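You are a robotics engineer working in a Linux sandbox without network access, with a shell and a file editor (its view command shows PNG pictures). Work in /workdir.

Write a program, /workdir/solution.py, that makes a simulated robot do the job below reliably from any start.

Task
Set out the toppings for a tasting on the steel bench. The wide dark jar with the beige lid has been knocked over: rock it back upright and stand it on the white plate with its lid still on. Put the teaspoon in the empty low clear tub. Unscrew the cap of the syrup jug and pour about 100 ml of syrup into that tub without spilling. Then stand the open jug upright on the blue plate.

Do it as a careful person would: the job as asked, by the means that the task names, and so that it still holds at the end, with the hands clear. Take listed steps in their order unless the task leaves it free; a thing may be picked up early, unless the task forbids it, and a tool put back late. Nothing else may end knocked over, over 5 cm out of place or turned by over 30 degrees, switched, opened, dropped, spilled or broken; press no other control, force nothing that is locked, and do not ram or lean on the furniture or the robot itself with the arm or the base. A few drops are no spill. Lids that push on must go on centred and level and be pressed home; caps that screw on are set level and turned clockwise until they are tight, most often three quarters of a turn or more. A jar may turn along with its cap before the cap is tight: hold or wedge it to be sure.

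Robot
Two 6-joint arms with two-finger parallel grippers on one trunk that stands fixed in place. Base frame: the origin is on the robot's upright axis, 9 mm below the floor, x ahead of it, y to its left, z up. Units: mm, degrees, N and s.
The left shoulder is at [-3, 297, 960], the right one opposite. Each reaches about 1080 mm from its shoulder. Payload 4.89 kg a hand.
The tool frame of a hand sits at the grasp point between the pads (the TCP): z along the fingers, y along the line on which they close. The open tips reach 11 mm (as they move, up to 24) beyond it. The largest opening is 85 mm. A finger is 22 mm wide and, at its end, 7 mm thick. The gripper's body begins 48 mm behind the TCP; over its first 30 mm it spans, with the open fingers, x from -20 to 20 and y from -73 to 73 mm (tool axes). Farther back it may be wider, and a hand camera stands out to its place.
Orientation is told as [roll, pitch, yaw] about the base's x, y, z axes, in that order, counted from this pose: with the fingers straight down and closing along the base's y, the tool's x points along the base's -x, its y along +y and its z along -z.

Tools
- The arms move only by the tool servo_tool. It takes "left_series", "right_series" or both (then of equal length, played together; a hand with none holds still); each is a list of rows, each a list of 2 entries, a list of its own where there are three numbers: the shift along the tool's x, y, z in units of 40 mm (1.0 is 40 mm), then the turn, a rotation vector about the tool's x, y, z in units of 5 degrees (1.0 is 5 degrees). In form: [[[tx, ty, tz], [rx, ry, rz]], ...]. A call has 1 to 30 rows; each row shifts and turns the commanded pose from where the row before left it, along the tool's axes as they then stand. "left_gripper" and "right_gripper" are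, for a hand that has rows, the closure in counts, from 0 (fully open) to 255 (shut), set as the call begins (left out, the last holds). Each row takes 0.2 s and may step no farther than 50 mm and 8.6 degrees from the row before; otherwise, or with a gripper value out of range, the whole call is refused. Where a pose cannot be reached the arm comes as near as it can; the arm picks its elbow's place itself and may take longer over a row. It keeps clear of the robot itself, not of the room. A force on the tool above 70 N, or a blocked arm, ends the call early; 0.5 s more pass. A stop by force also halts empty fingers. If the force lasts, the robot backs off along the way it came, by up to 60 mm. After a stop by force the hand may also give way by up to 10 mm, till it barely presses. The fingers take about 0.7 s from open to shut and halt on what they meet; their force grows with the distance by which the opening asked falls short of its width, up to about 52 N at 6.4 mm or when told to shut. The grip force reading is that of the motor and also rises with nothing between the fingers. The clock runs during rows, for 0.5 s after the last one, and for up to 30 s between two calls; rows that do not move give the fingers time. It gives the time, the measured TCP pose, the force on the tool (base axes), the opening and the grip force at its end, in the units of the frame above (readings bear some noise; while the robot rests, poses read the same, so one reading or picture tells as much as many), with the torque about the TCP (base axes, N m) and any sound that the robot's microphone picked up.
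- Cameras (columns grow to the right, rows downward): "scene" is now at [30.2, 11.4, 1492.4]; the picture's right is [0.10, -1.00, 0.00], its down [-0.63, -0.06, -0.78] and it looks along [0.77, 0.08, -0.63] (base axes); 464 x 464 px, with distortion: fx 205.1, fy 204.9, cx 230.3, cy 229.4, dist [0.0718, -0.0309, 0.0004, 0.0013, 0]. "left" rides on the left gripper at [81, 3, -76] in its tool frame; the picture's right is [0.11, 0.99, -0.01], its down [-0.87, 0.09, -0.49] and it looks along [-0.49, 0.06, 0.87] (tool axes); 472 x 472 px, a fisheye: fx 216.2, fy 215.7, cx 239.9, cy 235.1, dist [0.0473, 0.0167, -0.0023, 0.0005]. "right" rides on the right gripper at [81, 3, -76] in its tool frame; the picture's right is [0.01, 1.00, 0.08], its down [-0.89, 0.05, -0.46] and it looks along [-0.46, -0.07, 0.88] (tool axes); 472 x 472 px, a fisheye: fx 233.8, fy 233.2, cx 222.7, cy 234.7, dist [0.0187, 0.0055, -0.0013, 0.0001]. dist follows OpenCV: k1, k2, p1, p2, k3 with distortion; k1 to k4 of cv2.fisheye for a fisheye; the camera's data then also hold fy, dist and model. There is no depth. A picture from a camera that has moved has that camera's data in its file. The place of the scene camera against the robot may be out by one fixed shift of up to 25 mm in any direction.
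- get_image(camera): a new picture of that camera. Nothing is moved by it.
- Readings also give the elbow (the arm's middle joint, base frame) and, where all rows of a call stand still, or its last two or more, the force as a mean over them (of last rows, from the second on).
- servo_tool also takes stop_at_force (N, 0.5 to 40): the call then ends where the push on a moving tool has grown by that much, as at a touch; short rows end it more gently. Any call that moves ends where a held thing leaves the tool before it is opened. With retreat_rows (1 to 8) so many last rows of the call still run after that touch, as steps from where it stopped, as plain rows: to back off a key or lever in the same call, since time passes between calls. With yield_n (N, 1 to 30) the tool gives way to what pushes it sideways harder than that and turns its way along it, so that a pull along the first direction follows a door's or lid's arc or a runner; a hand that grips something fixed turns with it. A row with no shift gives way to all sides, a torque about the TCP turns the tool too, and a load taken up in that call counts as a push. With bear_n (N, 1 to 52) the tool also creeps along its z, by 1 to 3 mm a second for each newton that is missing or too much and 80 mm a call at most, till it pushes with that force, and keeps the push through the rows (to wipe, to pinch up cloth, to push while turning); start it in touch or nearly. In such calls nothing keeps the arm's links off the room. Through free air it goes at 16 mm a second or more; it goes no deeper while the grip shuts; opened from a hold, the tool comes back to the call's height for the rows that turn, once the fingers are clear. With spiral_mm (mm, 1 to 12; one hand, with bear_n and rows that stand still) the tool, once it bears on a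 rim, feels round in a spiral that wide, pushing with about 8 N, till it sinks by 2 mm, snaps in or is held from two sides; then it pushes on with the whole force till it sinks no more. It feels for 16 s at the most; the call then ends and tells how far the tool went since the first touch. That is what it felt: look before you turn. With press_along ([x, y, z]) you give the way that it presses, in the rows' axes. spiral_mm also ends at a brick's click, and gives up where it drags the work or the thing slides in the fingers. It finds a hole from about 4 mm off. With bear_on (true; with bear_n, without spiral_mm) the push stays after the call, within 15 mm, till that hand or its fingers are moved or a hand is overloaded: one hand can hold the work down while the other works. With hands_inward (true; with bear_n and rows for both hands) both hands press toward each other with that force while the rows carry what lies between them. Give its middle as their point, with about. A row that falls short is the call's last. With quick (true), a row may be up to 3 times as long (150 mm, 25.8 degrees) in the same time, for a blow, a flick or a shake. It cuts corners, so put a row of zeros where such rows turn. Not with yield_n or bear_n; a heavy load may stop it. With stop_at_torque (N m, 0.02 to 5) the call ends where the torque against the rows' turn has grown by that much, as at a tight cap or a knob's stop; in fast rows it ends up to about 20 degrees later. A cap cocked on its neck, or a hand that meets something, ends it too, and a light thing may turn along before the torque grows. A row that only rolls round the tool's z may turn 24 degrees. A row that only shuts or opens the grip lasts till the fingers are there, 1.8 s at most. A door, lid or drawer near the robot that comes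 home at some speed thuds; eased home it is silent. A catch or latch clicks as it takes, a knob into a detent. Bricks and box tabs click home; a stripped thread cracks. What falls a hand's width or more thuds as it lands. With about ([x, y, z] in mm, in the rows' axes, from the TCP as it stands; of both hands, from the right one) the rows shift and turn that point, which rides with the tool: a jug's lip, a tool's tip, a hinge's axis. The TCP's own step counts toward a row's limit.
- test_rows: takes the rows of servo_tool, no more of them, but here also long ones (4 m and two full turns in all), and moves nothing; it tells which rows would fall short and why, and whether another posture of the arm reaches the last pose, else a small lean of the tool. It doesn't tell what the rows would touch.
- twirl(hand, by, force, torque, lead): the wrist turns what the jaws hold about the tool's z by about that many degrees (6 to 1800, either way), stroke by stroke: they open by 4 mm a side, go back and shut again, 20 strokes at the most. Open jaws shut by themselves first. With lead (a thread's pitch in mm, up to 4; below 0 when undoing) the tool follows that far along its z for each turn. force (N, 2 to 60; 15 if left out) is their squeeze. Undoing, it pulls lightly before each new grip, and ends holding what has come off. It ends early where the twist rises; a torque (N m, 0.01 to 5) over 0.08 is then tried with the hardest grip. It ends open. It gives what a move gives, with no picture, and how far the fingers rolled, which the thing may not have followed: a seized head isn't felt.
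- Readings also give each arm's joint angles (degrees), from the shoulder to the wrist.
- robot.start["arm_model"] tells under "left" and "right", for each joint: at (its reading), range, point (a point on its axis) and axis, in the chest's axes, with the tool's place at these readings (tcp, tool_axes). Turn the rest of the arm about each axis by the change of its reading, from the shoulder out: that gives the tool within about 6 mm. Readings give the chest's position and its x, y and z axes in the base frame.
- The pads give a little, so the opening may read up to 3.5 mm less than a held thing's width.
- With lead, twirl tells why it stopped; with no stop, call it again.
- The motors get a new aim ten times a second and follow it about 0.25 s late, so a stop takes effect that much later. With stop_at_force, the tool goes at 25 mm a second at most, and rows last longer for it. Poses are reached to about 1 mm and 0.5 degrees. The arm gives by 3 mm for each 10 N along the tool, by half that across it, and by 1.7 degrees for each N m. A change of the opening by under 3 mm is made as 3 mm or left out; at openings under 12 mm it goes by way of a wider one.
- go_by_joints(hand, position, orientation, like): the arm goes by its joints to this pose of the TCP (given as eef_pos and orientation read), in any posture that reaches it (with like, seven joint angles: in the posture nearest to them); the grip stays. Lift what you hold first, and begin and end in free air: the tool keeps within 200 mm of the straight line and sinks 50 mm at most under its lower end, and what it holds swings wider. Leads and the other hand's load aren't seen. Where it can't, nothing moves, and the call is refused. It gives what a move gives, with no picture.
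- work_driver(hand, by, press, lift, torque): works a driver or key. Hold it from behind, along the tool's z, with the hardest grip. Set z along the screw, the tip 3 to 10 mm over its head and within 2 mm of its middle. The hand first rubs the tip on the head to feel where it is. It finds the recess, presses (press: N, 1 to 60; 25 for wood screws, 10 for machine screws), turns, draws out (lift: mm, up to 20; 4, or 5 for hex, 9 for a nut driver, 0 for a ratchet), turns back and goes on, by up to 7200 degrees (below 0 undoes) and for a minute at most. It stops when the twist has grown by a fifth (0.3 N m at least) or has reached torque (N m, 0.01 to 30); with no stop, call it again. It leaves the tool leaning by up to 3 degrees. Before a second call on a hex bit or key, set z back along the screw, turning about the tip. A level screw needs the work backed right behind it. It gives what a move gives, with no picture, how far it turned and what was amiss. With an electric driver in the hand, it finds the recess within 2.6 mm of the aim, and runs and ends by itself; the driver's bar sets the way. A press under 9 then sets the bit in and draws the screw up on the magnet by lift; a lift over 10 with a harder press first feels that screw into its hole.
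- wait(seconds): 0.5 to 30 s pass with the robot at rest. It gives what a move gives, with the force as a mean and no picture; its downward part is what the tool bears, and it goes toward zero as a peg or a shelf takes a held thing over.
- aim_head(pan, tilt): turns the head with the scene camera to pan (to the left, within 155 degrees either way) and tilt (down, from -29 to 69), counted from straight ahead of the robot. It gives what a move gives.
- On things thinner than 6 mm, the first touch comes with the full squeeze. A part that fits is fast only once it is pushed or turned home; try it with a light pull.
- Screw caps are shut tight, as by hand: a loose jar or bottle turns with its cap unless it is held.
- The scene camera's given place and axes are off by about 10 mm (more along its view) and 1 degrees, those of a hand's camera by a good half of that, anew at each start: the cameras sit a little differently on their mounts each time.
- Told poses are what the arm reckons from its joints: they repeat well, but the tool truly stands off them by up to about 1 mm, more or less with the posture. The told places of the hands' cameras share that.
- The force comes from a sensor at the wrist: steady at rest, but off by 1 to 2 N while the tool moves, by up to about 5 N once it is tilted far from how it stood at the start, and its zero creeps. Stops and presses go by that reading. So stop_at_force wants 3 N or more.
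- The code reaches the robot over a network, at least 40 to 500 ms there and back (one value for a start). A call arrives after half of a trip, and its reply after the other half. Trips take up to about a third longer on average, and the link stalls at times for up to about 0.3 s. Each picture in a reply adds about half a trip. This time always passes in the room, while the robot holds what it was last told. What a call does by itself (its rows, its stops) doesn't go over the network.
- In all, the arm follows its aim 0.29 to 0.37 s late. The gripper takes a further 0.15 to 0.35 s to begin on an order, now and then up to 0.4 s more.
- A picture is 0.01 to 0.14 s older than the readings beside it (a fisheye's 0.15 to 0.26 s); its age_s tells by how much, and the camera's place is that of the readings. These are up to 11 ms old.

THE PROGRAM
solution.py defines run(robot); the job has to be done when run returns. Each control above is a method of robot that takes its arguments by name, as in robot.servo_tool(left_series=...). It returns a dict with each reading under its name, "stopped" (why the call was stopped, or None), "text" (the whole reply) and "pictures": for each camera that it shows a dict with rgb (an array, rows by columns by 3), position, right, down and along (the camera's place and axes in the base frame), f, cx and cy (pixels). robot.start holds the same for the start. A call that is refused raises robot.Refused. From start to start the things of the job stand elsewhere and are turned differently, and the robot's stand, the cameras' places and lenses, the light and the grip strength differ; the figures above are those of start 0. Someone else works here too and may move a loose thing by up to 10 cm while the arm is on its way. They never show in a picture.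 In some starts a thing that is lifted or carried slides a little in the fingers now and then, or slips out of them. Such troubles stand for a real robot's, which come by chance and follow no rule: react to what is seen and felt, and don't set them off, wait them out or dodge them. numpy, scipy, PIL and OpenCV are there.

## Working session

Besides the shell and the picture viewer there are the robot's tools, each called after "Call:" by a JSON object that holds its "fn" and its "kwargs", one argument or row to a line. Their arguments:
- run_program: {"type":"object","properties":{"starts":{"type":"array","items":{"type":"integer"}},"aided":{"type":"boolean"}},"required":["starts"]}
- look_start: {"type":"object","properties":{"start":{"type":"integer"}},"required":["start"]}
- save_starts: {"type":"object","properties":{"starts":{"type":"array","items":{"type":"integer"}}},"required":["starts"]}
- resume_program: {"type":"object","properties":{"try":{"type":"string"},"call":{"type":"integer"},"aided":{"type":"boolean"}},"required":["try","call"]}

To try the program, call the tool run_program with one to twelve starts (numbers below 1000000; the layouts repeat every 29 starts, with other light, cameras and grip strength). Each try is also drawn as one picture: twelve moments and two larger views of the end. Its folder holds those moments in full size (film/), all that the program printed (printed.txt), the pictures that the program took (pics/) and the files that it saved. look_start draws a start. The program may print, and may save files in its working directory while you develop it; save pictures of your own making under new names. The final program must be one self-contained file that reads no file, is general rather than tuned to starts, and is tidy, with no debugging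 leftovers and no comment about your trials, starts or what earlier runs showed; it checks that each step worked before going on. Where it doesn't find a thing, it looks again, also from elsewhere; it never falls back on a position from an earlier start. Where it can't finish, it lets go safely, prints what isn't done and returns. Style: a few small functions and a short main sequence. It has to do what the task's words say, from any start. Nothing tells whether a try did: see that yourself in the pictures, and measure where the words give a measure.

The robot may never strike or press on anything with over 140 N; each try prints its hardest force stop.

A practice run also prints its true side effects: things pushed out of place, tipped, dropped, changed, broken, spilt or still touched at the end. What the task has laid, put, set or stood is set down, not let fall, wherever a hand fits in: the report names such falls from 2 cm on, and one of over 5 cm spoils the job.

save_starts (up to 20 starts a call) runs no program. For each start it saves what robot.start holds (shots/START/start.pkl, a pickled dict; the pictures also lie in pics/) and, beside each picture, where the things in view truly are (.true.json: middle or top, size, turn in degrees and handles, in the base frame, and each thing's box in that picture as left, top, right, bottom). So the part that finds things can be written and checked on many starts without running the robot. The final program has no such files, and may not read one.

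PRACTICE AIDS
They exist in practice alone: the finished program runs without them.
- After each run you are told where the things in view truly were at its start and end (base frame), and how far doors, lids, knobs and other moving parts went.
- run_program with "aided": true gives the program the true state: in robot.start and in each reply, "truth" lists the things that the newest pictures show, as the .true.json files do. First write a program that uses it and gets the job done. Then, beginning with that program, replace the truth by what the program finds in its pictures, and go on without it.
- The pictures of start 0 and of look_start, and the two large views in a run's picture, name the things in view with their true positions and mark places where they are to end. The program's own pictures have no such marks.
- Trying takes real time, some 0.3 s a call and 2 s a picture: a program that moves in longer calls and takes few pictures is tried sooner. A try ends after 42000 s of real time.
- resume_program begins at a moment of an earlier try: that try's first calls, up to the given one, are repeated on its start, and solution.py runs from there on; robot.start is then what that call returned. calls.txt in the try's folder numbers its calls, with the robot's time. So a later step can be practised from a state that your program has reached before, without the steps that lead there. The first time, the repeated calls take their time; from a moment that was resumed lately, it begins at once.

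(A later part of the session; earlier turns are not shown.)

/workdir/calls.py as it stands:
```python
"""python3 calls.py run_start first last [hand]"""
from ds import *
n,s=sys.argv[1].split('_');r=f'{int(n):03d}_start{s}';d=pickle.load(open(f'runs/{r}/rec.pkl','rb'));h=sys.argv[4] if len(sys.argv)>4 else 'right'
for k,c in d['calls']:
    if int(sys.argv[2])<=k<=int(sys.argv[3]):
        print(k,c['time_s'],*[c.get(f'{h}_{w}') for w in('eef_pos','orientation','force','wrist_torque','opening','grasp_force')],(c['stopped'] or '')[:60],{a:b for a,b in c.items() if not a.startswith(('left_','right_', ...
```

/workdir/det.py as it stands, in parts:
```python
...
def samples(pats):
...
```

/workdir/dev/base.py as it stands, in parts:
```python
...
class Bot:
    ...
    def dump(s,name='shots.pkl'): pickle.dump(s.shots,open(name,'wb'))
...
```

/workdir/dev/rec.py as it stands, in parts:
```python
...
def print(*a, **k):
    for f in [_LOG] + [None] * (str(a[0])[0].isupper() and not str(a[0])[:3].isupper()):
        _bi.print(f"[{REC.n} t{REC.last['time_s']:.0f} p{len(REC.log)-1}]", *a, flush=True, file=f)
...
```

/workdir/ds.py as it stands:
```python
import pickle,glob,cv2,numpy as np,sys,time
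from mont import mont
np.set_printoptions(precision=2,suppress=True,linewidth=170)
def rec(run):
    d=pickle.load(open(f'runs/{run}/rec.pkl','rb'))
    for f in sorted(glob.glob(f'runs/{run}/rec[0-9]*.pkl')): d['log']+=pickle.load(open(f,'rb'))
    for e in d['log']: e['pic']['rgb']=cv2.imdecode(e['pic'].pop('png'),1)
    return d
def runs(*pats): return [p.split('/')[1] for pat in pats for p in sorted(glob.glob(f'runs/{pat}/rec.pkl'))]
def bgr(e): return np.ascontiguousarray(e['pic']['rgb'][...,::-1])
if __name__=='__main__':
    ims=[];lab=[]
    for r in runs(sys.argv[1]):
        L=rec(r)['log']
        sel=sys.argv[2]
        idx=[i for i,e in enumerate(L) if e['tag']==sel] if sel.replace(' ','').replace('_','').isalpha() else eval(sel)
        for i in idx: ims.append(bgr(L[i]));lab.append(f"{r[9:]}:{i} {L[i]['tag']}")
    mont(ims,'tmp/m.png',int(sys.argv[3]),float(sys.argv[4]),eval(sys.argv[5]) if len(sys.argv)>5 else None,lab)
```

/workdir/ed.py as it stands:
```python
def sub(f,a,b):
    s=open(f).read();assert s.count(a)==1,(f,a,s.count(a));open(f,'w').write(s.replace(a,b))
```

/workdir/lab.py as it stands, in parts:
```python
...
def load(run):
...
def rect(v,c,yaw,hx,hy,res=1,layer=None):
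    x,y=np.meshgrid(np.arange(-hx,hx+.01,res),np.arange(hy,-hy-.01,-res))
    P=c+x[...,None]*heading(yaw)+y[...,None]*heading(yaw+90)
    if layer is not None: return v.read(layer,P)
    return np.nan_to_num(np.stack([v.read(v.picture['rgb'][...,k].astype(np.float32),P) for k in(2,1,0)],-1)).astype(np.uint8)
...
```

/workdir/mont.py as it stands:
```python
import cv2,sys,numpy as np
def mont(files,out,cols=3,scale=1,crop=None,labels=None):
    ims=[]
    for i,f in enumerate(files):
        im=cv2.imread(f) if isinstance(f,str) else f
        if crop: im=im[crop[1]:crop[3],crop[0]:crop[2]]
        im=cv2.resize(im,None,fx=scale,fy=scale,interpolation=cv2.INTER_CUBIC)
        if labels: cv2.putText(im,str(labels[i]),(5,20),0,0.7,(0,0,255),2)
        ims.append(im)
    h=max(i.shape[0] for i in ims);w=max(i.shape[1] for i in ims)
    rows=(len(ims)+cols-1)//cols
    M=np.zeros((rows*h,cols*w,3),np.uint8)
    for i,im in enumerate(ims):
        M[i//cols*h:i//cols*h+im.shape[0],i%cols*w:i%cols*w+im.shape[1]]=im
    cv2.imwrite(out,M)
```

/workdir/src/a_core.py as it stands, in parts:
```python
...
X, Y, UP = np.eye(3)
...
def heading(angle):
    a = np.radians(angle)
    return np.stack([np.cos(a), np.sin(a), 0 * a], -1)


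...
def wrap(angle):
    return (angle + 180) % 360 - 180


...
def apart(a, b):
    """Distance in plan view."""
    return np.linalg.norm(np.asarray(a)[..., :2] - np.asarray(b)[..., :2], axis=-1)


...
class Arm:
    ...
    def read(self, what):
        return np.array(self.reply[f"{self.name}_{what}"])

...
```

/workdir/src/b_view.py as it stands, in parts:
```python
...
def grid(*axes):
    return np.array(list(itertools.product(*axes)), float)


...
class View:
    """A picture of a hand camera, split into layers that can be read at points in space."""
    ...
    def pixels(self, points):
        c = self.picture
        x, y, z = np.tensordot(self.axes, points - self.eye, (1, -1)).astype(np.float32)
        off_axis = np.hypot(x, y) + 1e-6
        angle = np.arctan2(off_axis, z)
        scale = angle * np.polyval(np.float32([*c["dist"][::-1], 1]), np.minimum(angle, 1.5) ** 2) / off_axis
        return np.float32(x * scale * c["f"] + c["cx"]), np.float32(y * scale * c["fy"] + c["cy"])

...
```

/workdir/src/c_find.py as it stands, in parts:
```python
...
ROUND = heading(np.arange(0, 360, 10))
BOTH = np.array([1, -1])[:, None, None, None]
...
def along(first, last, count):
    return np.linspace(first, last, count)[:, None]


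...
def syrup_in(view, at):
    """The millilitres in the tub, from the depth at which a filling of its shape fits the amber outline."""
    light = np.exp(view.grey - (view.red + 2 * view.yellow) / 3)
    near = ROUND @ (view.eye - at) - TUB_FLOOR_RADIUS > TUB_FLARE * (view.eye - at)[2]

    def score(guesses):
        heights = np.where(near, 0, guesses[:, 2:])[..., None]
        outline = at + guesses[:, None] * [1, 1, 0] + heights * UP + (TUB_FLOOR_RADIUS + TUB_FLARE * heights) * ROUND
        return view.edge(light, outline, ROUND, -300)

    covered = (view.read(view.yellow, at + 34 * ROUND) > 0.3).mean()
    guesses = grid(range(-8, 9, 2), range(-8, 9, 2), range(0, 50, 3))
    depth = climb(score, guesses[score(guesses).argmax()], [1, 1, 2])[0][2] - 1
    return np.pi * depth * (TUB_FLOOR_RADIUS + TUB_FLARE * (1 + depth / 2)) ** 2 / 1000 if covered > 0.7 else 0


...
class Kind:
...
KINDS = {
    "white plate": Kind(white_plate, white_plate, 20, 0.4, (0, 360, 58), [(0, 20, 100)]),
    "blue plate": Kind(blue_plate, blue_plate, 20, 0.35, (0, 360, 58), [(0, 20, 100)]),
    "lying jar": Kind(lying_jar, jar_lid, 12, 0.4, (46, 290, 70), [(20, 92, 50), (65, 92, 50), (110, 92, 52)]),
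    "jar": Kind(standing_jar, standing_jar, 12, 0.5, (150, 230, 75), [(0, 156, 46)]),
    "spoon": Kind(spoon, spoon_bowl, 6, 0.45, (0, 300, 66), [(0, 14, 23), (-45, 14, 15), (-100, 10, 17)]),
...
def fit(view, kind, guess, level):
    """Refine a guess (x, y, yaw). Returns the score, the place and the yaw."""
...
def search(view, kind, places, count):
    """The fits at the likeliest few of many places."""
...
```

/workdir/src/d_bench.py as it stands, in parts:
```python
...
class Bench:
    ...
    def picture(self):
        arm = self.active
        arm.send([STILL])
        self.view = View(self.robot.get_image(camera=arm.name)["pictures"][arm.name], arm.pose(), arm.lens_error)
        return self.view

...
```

View /workdir/tmp/m.png

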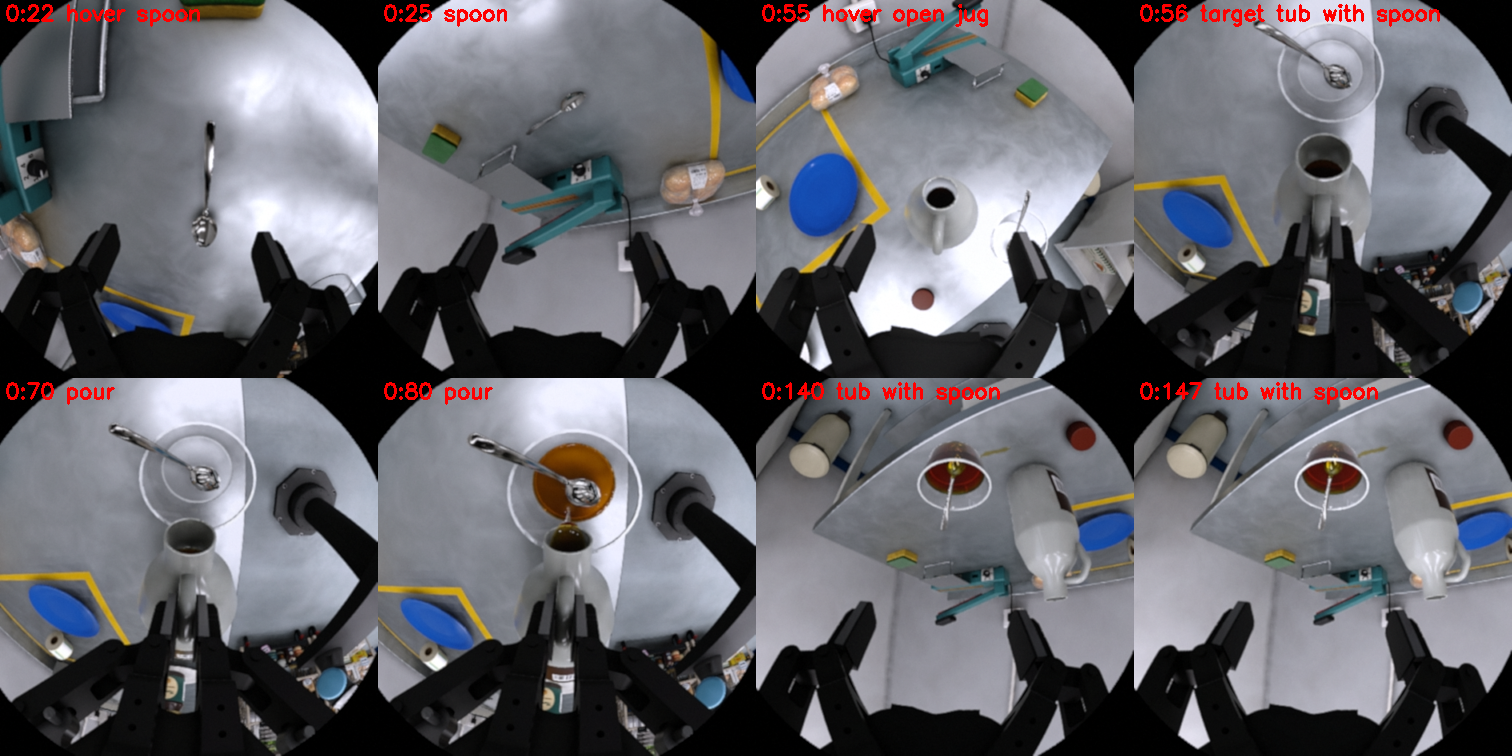

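```bash
cd /workdir && sed -i "s/ if not a.startswith(('left_','right_',/ if not a.startswith(('left','right',/" calls.py; python3 calls.py 34_0 102 107;  python3 calls.py 33_0 121 122; python3 calls.py 34_0 125 126; python3 calls.py 34_0 141 142; python3 calls.py 34_0 157 158; python3 calls.py 34_0 428 436; python3 - <<'E'
from ds import *
L=rec('034_start0')['log']
for i in (21,22,23,25,26,28,29,31,32,35):
    print(i,[(t['centre'],t['yaw'],t['tilt']) for t in L[i]['truth'] if t['name']=='teaspoon'])
E
grep -v " true \|DEV pour" runs/034_start21/log.txt | cut -c1-135 | sed -n '/pour_syrup/,$p' | head -24; grep "DEV pour\| true " runs/034_start21/log.txt | cut -c1-135 | awk 'NR%10==1||NR%10==2' | head -16
```

```text
102 189.6 [949.3, -393.4, 956.8] [-11.1, 0.2, 98.4] [0.1, 1.0, 0.1] [-0.16, 0.01, 0.0] 26.5 0.0  
103 190.5 [944.8, -391.7, 923.1] [-11.2, 0.2, 98.4] [0.5, 1.1, 0.5] [-0.17, 0.09, -0.02] 26.5 0.1  
104 192.8 [945.3, -392.0, 886.5] [-11.1, 0.2, 98.4] [0.5, 1.1, 0.7] [-0.16, 0.09, 0.0] 26.5 0.1  
105 194.3 [945.3, -392.0, 886.5] [-11.1, 0.2, 98.4] [0.0, 1.0, 0.6] [-0.15, 0.02, -0.01] 0.0 41.6  
106 195.8 [945.3, -392.0, 886.5] [-11.1, 0.2, 98.4] [0.2, 1.0, 0.6] [-0.15, 0.05, 0.0] 25.8 0.0  
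107 197.7 [944.8, -392.0, 957.6] [-11.1, 0.2, 98.4] [0.6, 1.4, -0.4] [-0.21, 0.08, -0.02] 25.8 0.0  
121 213.3 [944.9, -391.2, 886.3] [-11.0, -0.1, 98.2] [0.6, 1.3, 0.1] [-0.2, 0.08, 0.0] 26.5 0.0  
122 214.8 [944.9, -391.3, 886.4] [-11.0, -0.1, 98.2] [0.6, 0.9, 0.2] [-0.14, 0.08, 0.0] 6.8 51.1  
125 231.3 [1041.7, -358.2, 892.0] [-22.4, 9.5, 101.5] [1.1, 1.8, -0.3] [-0.28, 0.1, -0.12] 25.8 0.1  
126 233.0 [1041.5, -358.2, 892.8] [-22.5, 9.5, 101.5] [1.1, 1.6, 1.4] [-0.22, 0.13, -0.08] 0.0 39.8  
141 260.9 [1051.6, -354.3, 893.4] [-24.2, 23.3, 103.6] [1.0, 1.4, -0.4] [-0.23, 0.07, -0.15] 25.5 0.1  
142 262.4 [1051.6, -354.3, 893.4] [-24.2, 23.3, 103.6] [0.9, 1.3, -0.3] [-0.24, 0.07, -0.14] 0.0 42.0  
157 292.1 [1055.5, -346.8, 890.6] [-14.3, 39.2, 114.5] [0.6, 2.2, -0.7] [-0.36, 0.01, -0.22] 26.5 0.0  
158 293.6 [1055.4, -346.6, 893.7] [-14.5, 39.3, 114.3] [-0.4, 1.7, 4.7] [-0.37, -0.06, -0.19] 2.7 45.5  
428 664.5 [719.5, -225.9, 990.3] [0.2, -11.4, 88.8] [1.0, 0.8, 3.0] [0.79, 0.13, 0.05] 10.5 52.0  
430 672.2 [721.0, -192.2, 1049.4] [0.0, -10.0, 88.9] [0.0, 0.7, -7.9] [-0.86, 0.01, 0.03] 10.5 51.7  
431 678.9 [766.2, -105.2, 1097.2] [-0.1, 23.1, 109.0] [-0.8, 1.2, -7.8] [-0.66, -0.23, 0.01] 10.5 51.3  
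432 684.6 [779.9, -152.4, 1060.4] [-0.4, 44.9, 143.1] [0.9, 1.4, 18.4] [-0.59, -0.06, -0.24] 10.5 52.1  
433 687.1 [780.2, -152.2, 1061.7] [-0.2, 45.0, 143.3] [-0.4, 2.5, 2.2] [-0.43, 0.0, -0.3] 34.7 0.8  
434 689.0 [781.1, -152.6, 1114.9] [0.0, 44.9, 143.4] [0.4, 2.6, -0.5] [-0.39, 0.0, -0.29] 34.7 0.1  
435 690.8 [781.1, -152.7, 1115.2] [0.0, 44.9, 143.4] [0.4, 2.3, -0.4] [-0.36, 0.01, -0.27] 85.3 0.0  
436 697.5 [617.1, -239.0, 1142.6] [-5.8, -42.8, -21.3] [1.5, 2.5, -0.7] [-0.38, 0.08, -0.32] 85.3 0.2  
21 [([948.0, -385.0, 866.0], 100.0, 0)]
22 [([948.0, -385.0, 866.0], 100.0, 0)]
23 [([1045.0, -353.0, 866.0], 107.0, 18)]
25 [([1045.0, -353.0, 866.0], 107.0, 18)]
26 [([1045.0, -353.0, 866.0], 107.0, 18)]
28 [([1054.0, -350.0, 866.0], 115.0, 18)]
29 [([1054.0, -350.0, 866.0], 115.0, 18)]
31 [([1056.0, -350.0, 866.0], 121.0, 13)]
32 [([1056.0, -350.0, 866.0], 121.0, 13)]
35 [([1023.0, -367.0, 867.0], 139.0, 176)]
[248 t555 p41] ===== pour_syrup
[251 t560 p42] see tub with spoon [ 778.4 -397.2  843.1] 168 err [ 1.4 -2.2 -0.9]  tilt 0
[251 t560 p42] DEV amount 0
[254 t564 p43] see cap [ 738.8 -199.9  843.1] 0 err [-0.2 -2.9 -0.9]  tilt 0
[257 t569 p44] see open jug [ 837.7 -266.5  843.1] 140 err [-0.8 -1.5 -0.9] -11 tilt 0
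[257 t569 p44] approach open jug right pitch 45
[261 t580 p45] DEV hover open jug 0.51 [0. 1. 0.]
[265 t587 p45] grip 9.9 19.8
[282 t614 p46] DEV target tub with spoon 0.74 [-1.8  3.4  0. ]
[562 t908 p137] see tub with spoon [ 777.9 -399.3  843.1] 168 err [-0.1 -1.3 -0.9]  tilt 0
[562 t908 p137] DEV amount 0
[565 t912 p138] see cap [ 742.8 -215.5  843.1] 0 err [-0.2 -2.5 -0.9]  tilt 0
[568 t917 p139] see open jug [ 837.1 -264.4  843.1] 141 err [ 0.1 -1.8 -0.9] 1 tilt 0
[568 t917 p139] approach cap right pitch 90
[571 t923 p140] DEV hover cap 0.64 [-0.6  2.   0. ]
[575 t931 p140] grip 40.7 19.7
[585 t949 p141] see tub with spoon [ 778.7 -399.1  843.1] 168 err [ 0.7 -1.1 -0.9]  tilt 0
[585 t949 p141] DEV amount 0
[588 t954 p142] see cap [ 735.7 -202.8  843.1] 0 err [ 0.7 -2.8 -0.9]  tilt 0
[591 t959 p143] see open jug [ 839.6 -264.7  843.1] 137 err [-0.4 -1.  -0.9] -1 tilt 0
[591 t959 p143] approach open jug right pitch 45
[595 t970 p144] DEV hover open jug 0.48 [0. 1. 0.]
[599 t978 p144] grip 9.9 19.6
[616 t1004 p145] DEV target tub with spoon 0.73 [-1.5  2.7  0. ]
[284 t615 p47]    true [('rup jug', 62, [753.0, -263.0, 955.0]), ('jug cap', 0, [739.0, -197.0, 854.0])]
[284 t615 p47] DEV pour 64 0 0.0 False [-0.3  1.1 -3.4] [0.1 0.  0. ] 9.9
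[299 t630 p52]    true [('rup jug', 67, [755.0, -271.0, 950.0]), ('jug cap', 0, [739.0, -197.0, 854.0])]
[299 t630 p52] DEV pour 69 0 0.0 False [ 0.6 -0.1 -2.3] [ 0.1  0.1 -0. ] 9.9
[314 t644 p57]    true [('rup jug', 72, [756.0, -273.0, 944.0]), ('jug cap', 0, [739.0, -196.0, 854.0])]
[314 t644 p57] DEV pour 74 0 0.0 False [ 0.5 -2.4  0. ] [0.1 0.  0. ] 10.3
[329 t658 p62]    true [('rup jug', 77, [756.0, -274.0, 937.0]), ('jug cap', 0, [739.0, -194.0, 854.0])]
[329 t658 p62] DEV pour 79 0 0.0 False [ 0.9 -1.5 -1.4] [0.1 0.1 0.1] 10.3
[344 t672 p67]    true [('rup jug', 79, [756.0, -274.0, 934.0]), ('jug cap', 0, [738.0, -194.0, 854.0])]
[344 t672 p67] DEV pour 81.4 36 3.0 True [ 0.9  0.3 -1.6] [0.2 0.2 0. ] 10.3
[359 t686 p72]    true [('rup jug', 81, [756.0, -274.0, 932.0]), ('jug cap', 0, [738.0, -194.0, 854.0])]
[359 t686 p72] DEV pour 82.6 70 2.9 True [0.1 0.2 0.2] [0.4 0.1 0. ] 10.3
[374 t701 p77]    true [('rup jug', 82, [756.0, -274.0, 930.0]), ('jug cap', 0, [738.0, -194.0, 854.0])]
[374 t701 p77] DEV pour 83.8 84 0.0 True [ 0.4 -0.8  1.5] [0.4 0.1 0. ] 10.3
[389 t715 p82]    true [('rup jug', 84, [756.0, -275.0, 927.0]), ('jug cap', 0, [738.0, -194.0, 854.0])]
[389 t715 p82] DEV pour 85.8 85 0.0 True [ 0.3  0.5 -0.6] [0.4 0.1 0. ] 10.3
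```

```bash
cd /workdir && cat > tmp/g0.py <<'E'
from ds import *
for r,keep in(('034_start21',list(range(0,100))+list(range(134,150))),):
    d=pickle.load(open(f'runs/{r}/rec.pkl','rb'))
    for f in sorted(glob.glob(f'runs/{r}/rec[0-9]*.pkl')):
        if f>f'runs/{r}/rec120.pkl': os.rename(f,f+'.x')
E
sed -i '1s/.*/import os\nfrom ds import */' tmp/g0.py; python3 tmp/g0.py; cat > tmp/g1.py <<'E'
exec(open('lab.py').read())
ims=[];lab=[]
for r,idx in(('034_start21',(60,67,72,77,82,137)),('034_start0',(76,79,82,86,93,94))):
    V,T=load(r)
    for i in idx:
        v=V[i];p=v.T['tub'][0];s,at,_=fit(v,KINDS['tub'],[*p[:2],0],T['z0'])
        im=cv2.resize(bgr(v.e),None,fx=2,fy=2,interpolation=cv2.INTER_CUBIC);c=np.array(v.pixels(at+35*UP))*2
        for h,col in((0,(0,255,0)),(20,(255,0,0)),(59,(0,0,255))):
            for q in (at+h*UP+(39.7+h/6)*ROUND)[::3]: cv2.circle(im,tuple(int(k*2+1) for k in v.pixels(q)),1,col,-1)
        ims.append(cv2.getRectSubPix(im,(260,300),tuple(map(float,c))));lab.append(f'{i} {syrup_in(v,at):.0f}')
mont(ims,'tmp/m.png',6,1,None,lab)
E
python3 tmp/g1.py
```

```text
(no output)
```

View /workdir/tmp/m.png

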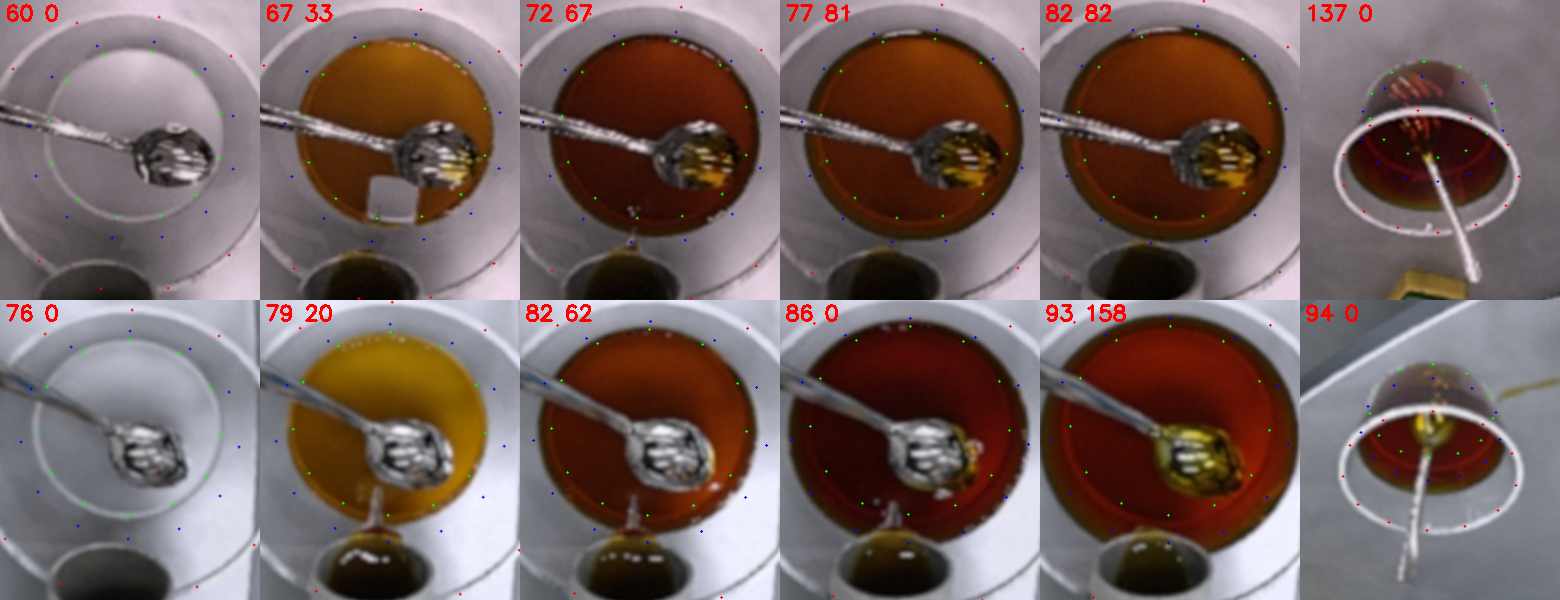

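```bash
cd /workdir && python3 - <<'E'
from ed import sub
sub('src/c_find.py',"covered = (view.read(view.yellow, at + 34 * ROUND) > 0.3).mean()","covered = (view.read(view.blue, at + 32 * ROUND) < -0.35).mean()")
sub('src/c_find.py',"covered > 0.7","covered > 0.5")
E
cat > tmp/g2.py <<'E'
exec(open('lab.py').read())
for r in runs(*sys.argv[1:]):
    V,T=load(r);out=[];print(r)
    for i,v in enumerate(V):
        if v.tag=='pour' or (out and v.tag=='tub with spoon'):
            p=v.T['tub'][0];s,at,_=fit(v,KINDS['tub'],[*p[:2],0],T['z0'])
            out.append(f"{v.e['reply']['time_s']:.0f}s/{v.T.get('jug',[0,0,0])[2]}:{syrup_in(v,at):.0f}")
            if v.tag!='pour':break
    print(*out)
E
python3 tmp/g2.py 034_start0 034_start21; grep "DEV pour" runs/034_start21/log.txt | head -90 | awk '{printf "%s ",$6}'
```

```text
034_start0
596s/61:0 598s/62:0 600s/63:0 602s/64:0 603s/65:0 605s/66:0 607s/67:0 609s/67:0 611s/68:0 613s/69:0 615s/70:0 617s/71:0 619s/72:0 621s/73:0 623s/74:0 624s/75:0 626s/76:0 628s/77:0 630s/79:0 632s/80:0 634s/81:0 636s/83:0 638s/84:20 640s/84:33 642s/84:49 644s/84:62 645s/85:74 647s/85:84 649s/86:98 651s/86:111 653s/86:119 655s/86:126 657s/86:134 659s/86:141 661s/86:141 663s/86:149 664s/86:158 700s/0:0
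034_start21
615s/62:0 618s/63:0 621s/64:0 624s/65:0 627s/66:0 630s/67:0 632s/68:0 635s/69:0 638s/70:0 641s/70:0 644s/72:0 647s/73:0 650s/74:0 652s/75:0 655s/76:0 658s/77:0 661s/78:0 664s/79:0 667s/79:15 670s/79:28 672s/79:33 675s/79:39 678s/80:44 681s/80:51 684s/81:57 686s/81:67 689s/81:73 692s/81:81 695s/81:81 698s/81:81 701s/82:81 704s/82:82 707s/83:81 709s/83:82 712s/84:81 715s/84:82 718s/85:81 721s/85:81 724s/86:81 727s/86:81 730s/87:146 732s/87:201 735s/87:231 738s/87:236 741s/87:236 744s/87:238 747s/87:238 750s/87:238 752s/87:238 755s/87:238 758s/87:238 761s/87:238 764s/87:238 767s/87:238 770s/87:238 772s/87:238 775s/87:238 778s/87:238 781s/87:238 784s/87:238 787s/87:238 790s/87:238 792s/87:238 795s/87:238 798s/87:238 801s/87:238 804s/87:238 806s/87:238 809s/87:238 812s/87:238 815s/87:238 818s/87:238 821s/87:238 824s/87:238 827s/87:238 829s/87:238 832s/87:238 835s/87:238 838s/87:238 841s/87:238 844s/87:238 847s/87:238 850s/87:238 852s/87:238 855s/87:238 858s/87:238 861s/87:238 864s/87:238 866s/87:238 869s/87:238 908s/0:241
64 65 66 67 68 69 70 71 72 73 74 75 76 77 78 79 80 81 81.4 81.4 81.4 81.4 81.8 82.2 82.6 82.6 82.6 82.6 83.0 83.4 83.8 84.2 84.6 85.0 85.4 85.8 86.2 86.6 87.0 87.4 87.8 88.2 88.2 88.2 88.2 88.2 88.2 88.2 88.2 88.2 88.2 88.2 88.2 88.2 88.2 88.2 88.2 88.2 88.2 88.2 88.2 88.2 88.2 88.2 88.2 88.2 88.2 88.2 88.2 88.2 88.2 88.2 88.2 88.2 88.2 88.2 88.2 88.2 88.2 88.2 88.2 88.2 88.2 88.2 88.2 88.2 88.2 88.2 88.2 88.2 
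```

```bash
cd /workdir && sed -n 7,17p runs/034_start13/log.txt | cut -c1-140; python3 calls.py 34_13 55 61; echo; grep -v "see white\|see blue" runs/034_start9/log.txt | sed -n 6,40p | cut -c1-140; echo; grep -v "see white\|see blue" runs/034_start21/log.txt | sed -n '6,/pour_syrup/p' | cut -c1-130
```

```text
[38 t72 p10] STOP stopped in row 22 (right hand): the force on the tool changed by as much as was asked; the commanded pose now 
[40 t76 p10] level 852.0 854.6 [855.0]
[40 t76 p10] ===== stand_jar
[43 t83 p11] see white plate [948.2 113.  854.6] 0 err [-0.8  1.  -0.4]  tilt 0
[46 t88 p12] see lying jar [ 795.9 -116.2  854.6] 310 err [-2.3 -2.4  6.6] -3 tilt 90
[46 t88 p12] approach lying jar right pitch 85
[49 t93 p13] DEV hover lying jar 0.63 [1.5 1.8 0. ]
[53 t99 p13] grip 81.3 6.8
[55 t102 p13] grip 81.3 24.1
[63 t120 p14] see white plate [948.1 113.1 854.6] 0 err [-0.9  1.1 -0.4]  tilt 0
[69 t127 p16] see jar [ 882.7 -217.2  854.6] 0 err [-2.3 -0.2 -0.4]  tilt 0
55 102.0 [794.4, -110.9, 900.2] [0.0, -5.1, -49.4] [0.0, 0.7, 1.1] [-0.1, -0.03, 0.03] 81.3 24.1  
56 108.8 [851.9, -179.1, 1022.5] [0.6, -5.5, -49.6] [-2.5, -0.2, 27.5] [-0.08, 0.03, 0.02] 80.5 19.5  
57 109.9 [861.8, -190.7, 1019.2] [0.8, -0.7, -49.6] [0.4, -1.5, 27.4] [0.01, -0.13, 0.06] 80.5 21.4  
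58 112.2 [862.6, -191.2, 1019.0] [0.7, -0.4, -49.6] [-0.8, 0.3, 0.2] [-0.06, -0.12, 0.01] 85.3 0.2  
59 114.1 [861.5, -189.5, 1071.0] [0.1, -0.3, -49.6] [-0.9, 0.3, -1.1] [-0.04, -0.14, -0.02] 85.3 0.1  
60 115.1 [861.4, -189.5, 1071.3] [0.1, -0.3, -49.6] [-0.7, 0.3, -1.0] [-0.06, -0.12, -0.02] 85.3 0.1  
61 118.8 [809.3, 89.4, 1112.7] [28.4, -15.6, -81.6] [0.1, 1.5, 1.0] [-0.19, 0.07, -0.11] 85.3 0.1  

[42 t84 p10] level 839.5 840.9 [841.0]
[42 t84 p10] ===== stand_jar
[49 t97 p12] see lying jar [728.6 111.9 840.9] -4 err [1.9 1.2 6.9] 4 tilt 90
[49 t97 p12] approach lying jar left pitch 60
[52 t100 p13] DEV hover lying jar 0.42 [-2.1 -0.6  0. ]
[56 t106 p13] grip 81.6 5.6
[58 t108 p13] grip 81.6 19.9
[72 t132 p16] see jar [807.5  97.7 840.9] 0 err [ 0.5 -0.3 -0.1]  tilt 0
[72 t132 p16] approach jar left pitch 90
[75 t135 p17] DEV hover jar 0.76 [0.6 0.6 0. ]
[79 t141 p17] grip 80.4 72.2
[83 t148 p18] DEV target white plate 0.12 [ -60.5 -108.5    0. ]
[94 t162 p20] see jar [799.1 405.1 846.9] 0 err [ 1.1  0.1 -0.1]  tilt 0
[94 t162 p20] ===== put_spoon
[101 t173 p22] see tub [ 716.3 -273.8  840.9] 0 err [ 0.3  0.2 -0.1]  tilt 0
[104 t176 p23] see spoon [ 707.4 -453.2  840.9] 164 err [ 0.6 -0.1 -0.1] 0 tilt 0
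[104 t176 p23] approach spoon right pitch 90
[107 t182 p24] DEV hover spoon 0.68 [-0.3 -0.1  0. ]
[111 t189 p24] grip 7.2 73.1
[115 t196 p25] DEV target tub 0.85 [ 1.6 -1.4  0. ]
[120 t206 p25] ===== open_syrup
[123 t210 p26] see tub with spoon [ 716.6 -273.3  840.9] 164 err [ 0.6  0.7 -0.1]  tilt 0
[126 t214 p27] see jug [661.  -77.3 840.9] 301 err [ 0.  -0.7 -0.1] 0 tilt 0
[126 t214 p27] approach jug left pitch 90
[130 t226 p28] DEV hover jug 0.63 [ 0.  -0.7  0. ]
[134 t234 p28] grip 40.8 72.7
[145 t257 p29] see tub with spoon [ 716.3 -273.3  840.9] 164 err [ 0.3  0.7 -0.1]  tilt 0
[148 t264 p30] see jug [729.1  62.9 840.9] 74 err [-0.6 -0.3 -0.1] 3 tilt 0
[148 t264 p30] Looking again, as no arm has a way to set the cap down.
[151 t271 p31] see tub with spoon [ 716.3 -275.2  840.9] 163 err [ 0.3 -1.2 -0.1]  tilt 0
[154 t276 p32] see jug [729.   62.9 840.9] 78 err [-0.7 -0.3 -0.1] 7 tilt 0
[154 t276 p32] Looking again, as no arm has a way to set the cap down.
[158 t286 p33] see tub with spoon [ 716.3 -273.2  840.9] 165 err [ 0.3  0.8 -0.1]  tilt 0
[161 t292 p34] see jug [729.3  64.  840.9] 76 err [-0.4  0.8 -0.1] 5 tilt 0
[161 t292 p34] Looking again, as no arm has a way to set the cap down.

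[42 t98 p10] level 842.0 843.1 [844.0]
[42 t98 p10] ===== stand_jar
[49 t113 p12] see lying jar [690.8 111.5 843.1] 8 err [ 1.8 -1.3  6.1] -2 tilt 90
[49 t113 p12] approach lying jar left pitch 60
[53 t124 p13] DEV hover lying jar 0.48 [-7.6  0.1  0. ]
[57 t131 p13] grip 80.5 0.0
[59 t138 p13] grip 80.0 1.6
[61 t146 p13] grip 80.0 3.9
[63 t149 p13] grip 80.0 19.2
[74 t175 p15] see jar [792.6 123.9 843.1] 0 err [ 1.6 -1.1 -0.9]  tilt 0
[74 t175 p15] approach jar left pitch 90
[77 t179 p16] DEV hover jar 0.81 [-0.6  0.9  0. ]
[81 t186 p16] grip 80.7 20.3
[85 t193 p17] DEV target white plate 0.23 [128.3  -3.7   0. ]
[96 t211 p19] see jar [796.6 345.6 849.1] 0 err [ 1.6 -1.4 -0.9]  tilt 0
[96 t211 p19] ===== put_spoon
[100 t220 p20] see tub [ 779.  -395.9  843.1] 0 err [ 2.  -0.9 -0.9]  tilt 0
[103 t226 p21] see spoon [1014.6 -153.   843.1] 168 err [-0.3 -1.9 -0.9] -1 tilt 0
[106 t232 p22] see jug [ 718.9 -244.9  843.1] 79 err [ 0.5 -1.1 -0.9] -133 tilt 0
[106 t232 p22] approach jug right pitch 65
[109 t239 p23] DEV hover jug 0.64 [-0.3  0.3  0. ]
[113 t247 p23] grip 40.7 19.9
[120 t264 p23] Looking again, as the jug was in the way.
[123 t271 p24] see tub [ 778.2 -396.6  843.1] 0 err [ 1.2 -1.6 -0.9]  tilt 0
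[126 t276 p25] see spoon [1014.5 -153.4  843.1] 169 err [-0.3 -2.4 -0.9] 0 tilt 0
[126 t276 p25] approach spoon right pitch 50
[130 t290 p26] DEV hover spoon 0.57 [6.4 2.3 0. ]
[134 t298 p26] grip 6.9 20.2
[145 t329 p27] see tub [ 777.7 -396.6  843.1] 0 err [ 0.7 -1.6 -0.9]  tilt 0
[148 t333 p28] see spoon [ 678.7 -257.3  843.1] 170 err [-3.  -1.5  0.1] 0 tilt 5
[148 t333 p28] approach spoon right pitch 90
[151 t340 p29] DEV hover spoon 0.64 [3.  0.3 0. ]
[155 t348 p29] grip 7.1 19.6
[159 t355 p30] DEV target tub 0.86 [0.9 1.5 0. ]
[164 t367 p30] ===== open_syrup
[167 t371 p31] see tub with spoon [ 777.9 -397.1  843.1] 168 err [ 0.9 -2.1 -0.9]  tilt 0
[170 t378 p32] see jug [696.9 116.7 843.1] 335 err [-0.5 -1.9 -0.9] -1 tilt 0
[170 t378 p32] approach jug right pitch 65
[173 t388 p33] DEV hover jug 0.67 [1.7 1.7 0. ]
[177 t396 p33] grip 40.7 19.6
[187 t417 p34] see tub with spoon [ 778.4 -397.7  843.1] 168 err [ 1.4 -2.7 -0.9]  tilt 0
[190 t421 p35] see jug [ 838.2 -267.   843.1] 180 err [-0.5 -1.6 -0.9] -23 tilt 0
[190 t421 p35] approach jug right pitch 90
[194 t434 p36] DEV hover jug 0.39 [-0.7  2.   0. ]
[198 t442 p36] grip 40.7 19.2
[208 t463 p37] see tub with spoon [ 778.4 -396.9  843.1] 167 err [ 1.4 -1.9 -0.9]  tilt 0
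[211 t468 p38] see jug [ 835.9 -265.4  843.1] 152 err [ 0.4 -1.5 -0.9] 1 tilt 0
[211 t468 p38] approach jug right pitch 90
[214 t472 p39] DEV hover jug 0.72 [-0.3  0.9  0. ]
[218 t481 p39] grip 40.5 19.8
[219 t484 p39] DEV loosen 10 0.03 [ 0.7  2.6 20.4] 20.1
[225 t496 p39] grip 40.7 19.6
[231 t516 p39] grip 40.7 20.0
[235 t527 p39] DEV lift 1 -0.73 40.7
[245 t550 p40] see tub with spoon [ 779.2 -397.5  843.1] 167 err [ 2.2 -2.5 -0.9]  tilt 0
[248 t555 p41] see open jug [ 837.5 -266.4  843.1] 149 err [-1.  -1.4 -0.9] -2 tilt 0
[248 t555 p41] ===== pour_syrup
```

```bash
cd /workdir && cat > tmp/h0.py <<'E'
exec(open('det.py').read().split("if __name__")[0])
S=[]
for key,mode,n,v,p,yaw,oth in samples(sys.argv[1]):
    if 'jug' in n: S.append((key,mode,n,{**v.picture},v.pose,v.pose[1].T@(v.eye-v.picture['position']),p,yaw))
pickle.dump(S,open('tmp/jugs.pkl','wb'));print(len(S))
E
python3 tmp/h0.py "031_* 033_* 034_*"; cat > tmp/h1.py <<'E'
exec(open('lab.py').read())
ims=[];lab=[];seen=set()
for key,mode,n,pic,pose,le,p,yaw in pickle.load(open('tmp/jugs.pkl','rb')):
    v=View(pic,pose,le);K=KINDS[n];s,at,y=search(v,K,p+grid(range(-8,9,4),range(-8,9,4),[0]),1)[0];e=wrap(y-yaw)
    k=(key.split(':')[0],mode,n,round(e/8))
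    if mode!='look' or k in seen or (abs(e)<5 and len(seen)>6): continue
    seen.add(k)
    im=rect(v,at+183*UP+20*heading(yaw),yaw,55,45,.5).astype(float);lo,hi=np.percentile(im[:,120:],[1,99]);im=((im-lo+20)/(hi-lo+30)*255).clip(0,255).astype(np.uint8)
    for r in(28,46):
        for w in(-4.5,4.5): cv2.circle(im,(int(70+2*r),int(90+2*w)),1,(0,0,255),-1)
    ims.append(im);lab.append(f'{key} {e:.0f} {s:.2f}')
mont(ims[:28],'tmp/m.png',7,1,None,lab[:28]);print(len(ims))
E
python3 tmp/h1.py
```

```text
106
25
```

View /workdir/tmp/m.png

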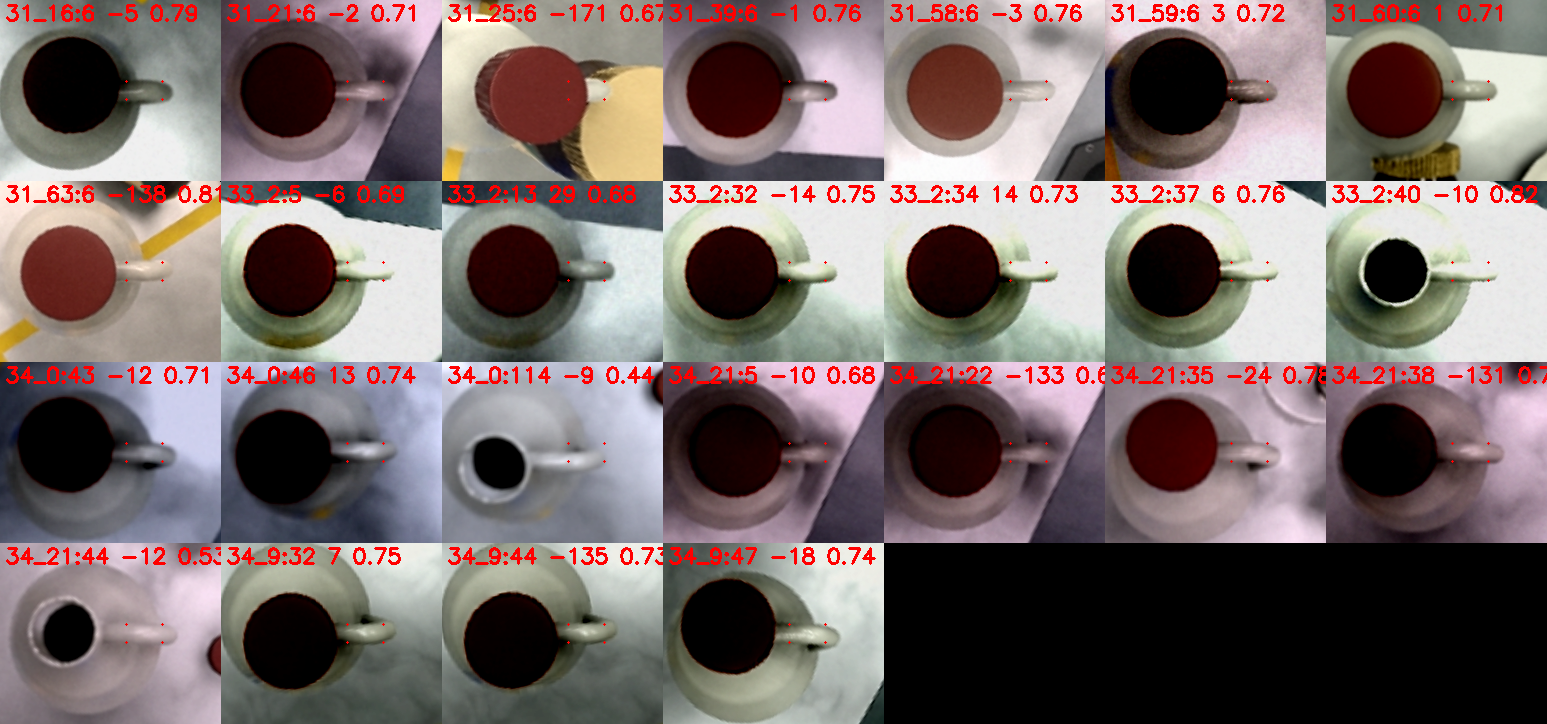

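```bash
cd /workdir && cat > tmp/h2.py <<'E'
exec(open('lab.py').read())
S=[(key,mode,n,View(pic,pose,le),p,yaw) for key,mode,n,pic,pose,le,p,yaw in pickle.load(open('tmp/jugs.pkl','rb'))]
def mouth(zb,r):
    def f(view,at,ahead,blur):
        near=(ROUND*(view.eye-at)).sum(-1,keepdims=True)>r
        shoulder=(view.read(view.grey,at+160*UP+34*ROUND)>4.2).mean(-1)
        return view.edge(view.grey,at+r*ROUND+np.where(near,205,zb)*UP,blur*ROUND,-1.5)*shoulder
    return f
for zb,r in((185,14),(180,14),(175,14),(175,15),(180,13),(170,14.5)):
    f=mouth(zb,r);K=Kind(f,f,4,.5,(205,200,90),[]);o=[]
    for key,mode,n,v,p,yaw in S:
        if n=='open jug': s,at,_=search(v,K,p+grid(range(-8,9,4),range(-8,9,4),[0]),1)[0];o.append((s,apart(at,p)))
    o=np.array(o);print(zb,r,np.percentile(o[:,0],[0,10,50]),np.percentile(o[:,1],[50,90,100]))
C=[]
for key,mode,n,v,p,yaw in S:
    f=jug_cap if n=='jug' else mouth(178,14);C.append(search(v,Kind(f,f,4,.5,(205,200,90),[]),p+grid(range(-8,9,4),range(-8,9,4),[0]),1)[0][1])
def handle(w,full,r0,r1,z0,z1,k,tip):
    def f(view,at,ahead):
        bar,across=at+along(z0,z1,12)*UP+along(r0,r1,12)*ahead,BOTH*np.cross(UP,ahead)
        g=lambda o:view.read(view.grey,bar+o*across)
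        ridge=np.tanh((g(0)-g(w))/full).min(0)
        edge=np.tanh(abs(g(7.5)-g(3.5))/.1).min(0)
        pale=(np.hypot(view.read(view.red,bar),view.read(view.yellow,bar))<.25)*(view.read(view.grey,bar)>4.2)
        e=np.tanh(abs(view.read(view.grey,at+176*UP+48*ahead)-view.read(view.grey,at+176*UP+57*ahead))/.1)[...,0]
        return np.nan_to_num(pale*(ridge+k*edge)).mean(-1)+tip*np.nan_to_num(e)
    return f
A=np.arange(0,360,2.)
for par in[(4.5,.06,26,48,183,183,0,0),(4.5,.1,26,48,183,183,0,0),(4.5,.1,26,48,183,183,.5,0),(4.5,.1,26,50,188,180,.5,0),(4,.1,26,50,188,180,.5,.2),(4,.06,26,50,188,180,1,.2),(4.5,.15,24,50,186,180,.5,.1),(5,.1,24,50,186,180,.3,.1),(4.5,.1,24,50,182,176,.5,.1)]:
    f=handle(*par);E=[];M=[];bad=[]
    for (key,mode,n,v,p,yaw),at in zip(S,C):
        if mode!='look':continue
        s=f(v,at,heading(A[:,None]));d=abs(wrap(A-yaw));E.append(d[s.argmax()]);M.append((s[d<10].max()-s[d>15].max())/s.max())
        if E[-1]>10:bad.append(key)
    print(par,np.percentile(E,[50,90,97]),np.percentile(M,[3,10,50]),bad)
E
python3 tmp/h2.py
```

```text
185 14 [0.16 0.64 0.8 ] [2.51 3.31 4.25]
180 14 [0.3  0.76 0.85] [2.53 3.27 3.48]
175 14 [0.32 0.83 0.88] [2.55 3.32 3.81]
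175 15 [0.31 0.66 0.77] [2.52 3.35 3.67]
180 13 [0.32 0.85 0.87] [2.53 3.16 3.48]
170 14.5 [0.25 0.81 0.87] [2.72 3.77 4.34]
(4.5, 0.06, 26, 48, 183, 183, 0, 0) [  2.    66.4  118.28] [-4.57  0.68  0.98] ['31_39:6', '31_60:6', '31_62:6', '33_2:13', '33_9:5', '33_9:13', '34_9:27', '34_9:30', '34_9:36', '34_9:42']
(4.5, 0.1, 26, 48, 183, 183, 0, 0) [  2.    66.   118.28] [-3.61  0.83  1.  ] ['31_39:6', '31_60:6', '31_62:6', '33_2:13', '33_9:5', '33_9:13', '34_9:27', '34_9:30', '34_9:36', '34_9:42']
(4.5, 0.1, 26, 48, 183, 183, 0.5, 0) [1.   3.   9.62] [0.07 0.68 0.92] ['31_60:6', '31_62:6', '33_2:13']
(4.5, 0.1, 26, 50, 188, 180, 0.5, 0) [ 1.    5.   47.64] [-0.41  0.57  0.91] ['31_39:6', '31_60:6', '31_62:6', '33_2:13', '34_9:30', '34_9:36', '34_9:42']
(4, 0.1, 26, 50, 188, 180, 0.5, 0.2) [1.   3.   4.66] [0.28 0.48 0.8 ] ['31_60:6', '31_62:6']
(4, 0.06, 26, 50, 188, 180, 1, 0.2) [1.   3.   4.66] [0.3  0.64 0.8 ] ['31_62:6']
(4.5, 0.15, 24, 50, 186, 180, 0.5, 0.1) [1.   3.   5.66] [0.28 0.54 0.84] ['31_60:6', '31_62:6']
(5, 0.1, 24, 50, 186, 180, 0.3, 0.1) [ 1.    5.2  85.32] [-1.55  0.42  0.89] ['31_39:6', '31_60:6', '31_62:6', '33_2:13', '34_9:30', '34_9:36']
(4.5, 0.1, 24, 50, 182, 176, 0.5, 0.1) [1. 3. 5.] [0.35 0.72 0.88] ['31_60:6', '31_62:6']
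```

```bash
cd /workdir && sed -i 's/ridge=np.tanh((g(0)-g(w))\/full).min(0)/ridge=np.tanh((g(0)-g(w))\/full).min(0).clip(0)/; s/^for zb,r in.*/for zb,r in((177,13.3),):/; s/^for par in.*/for par in[(4,.06,24,50,184,177,1,.2),(4.5,.1,24,50,182,176,.5,.1),(4.2,.08,24,50,182,176,.5,0),(4.2,.1,24,50,180,180,1,0),(4.2,.1,24,50,180,180,.6,0)]:/' tmp/h2.py; python3 tmp/h2.py
```

```text
177 13.3 [0.3  0.85 0.87] [2.55 3.27 3.48]
(4, 0.06, 24, 50, 184, 177, 1, 0.2) [1. 3. 3.] [0.36 0.45 0.62] []
(4.5, 0.1, 24, 50, 182, 176, 0.5, 0.1) [1.  2.2 3. ] [0.32 0.55 0.7 ] []
(4.2, 0.08, 24, 50, 182, 176, 0.5, 0) [1.  2.2 3. ] [0.44 0.55 0.77] []
(4.2, 0.1, 24, 50, 180, 180, 1, 0) [1. 3. 3.] [0.37 0.44 0.65] []
(4.2, 0.1, 24, 50, 180, 180, 0.6, 0) [1. 3. 3.] [0.45 0.52 0.73] []
```

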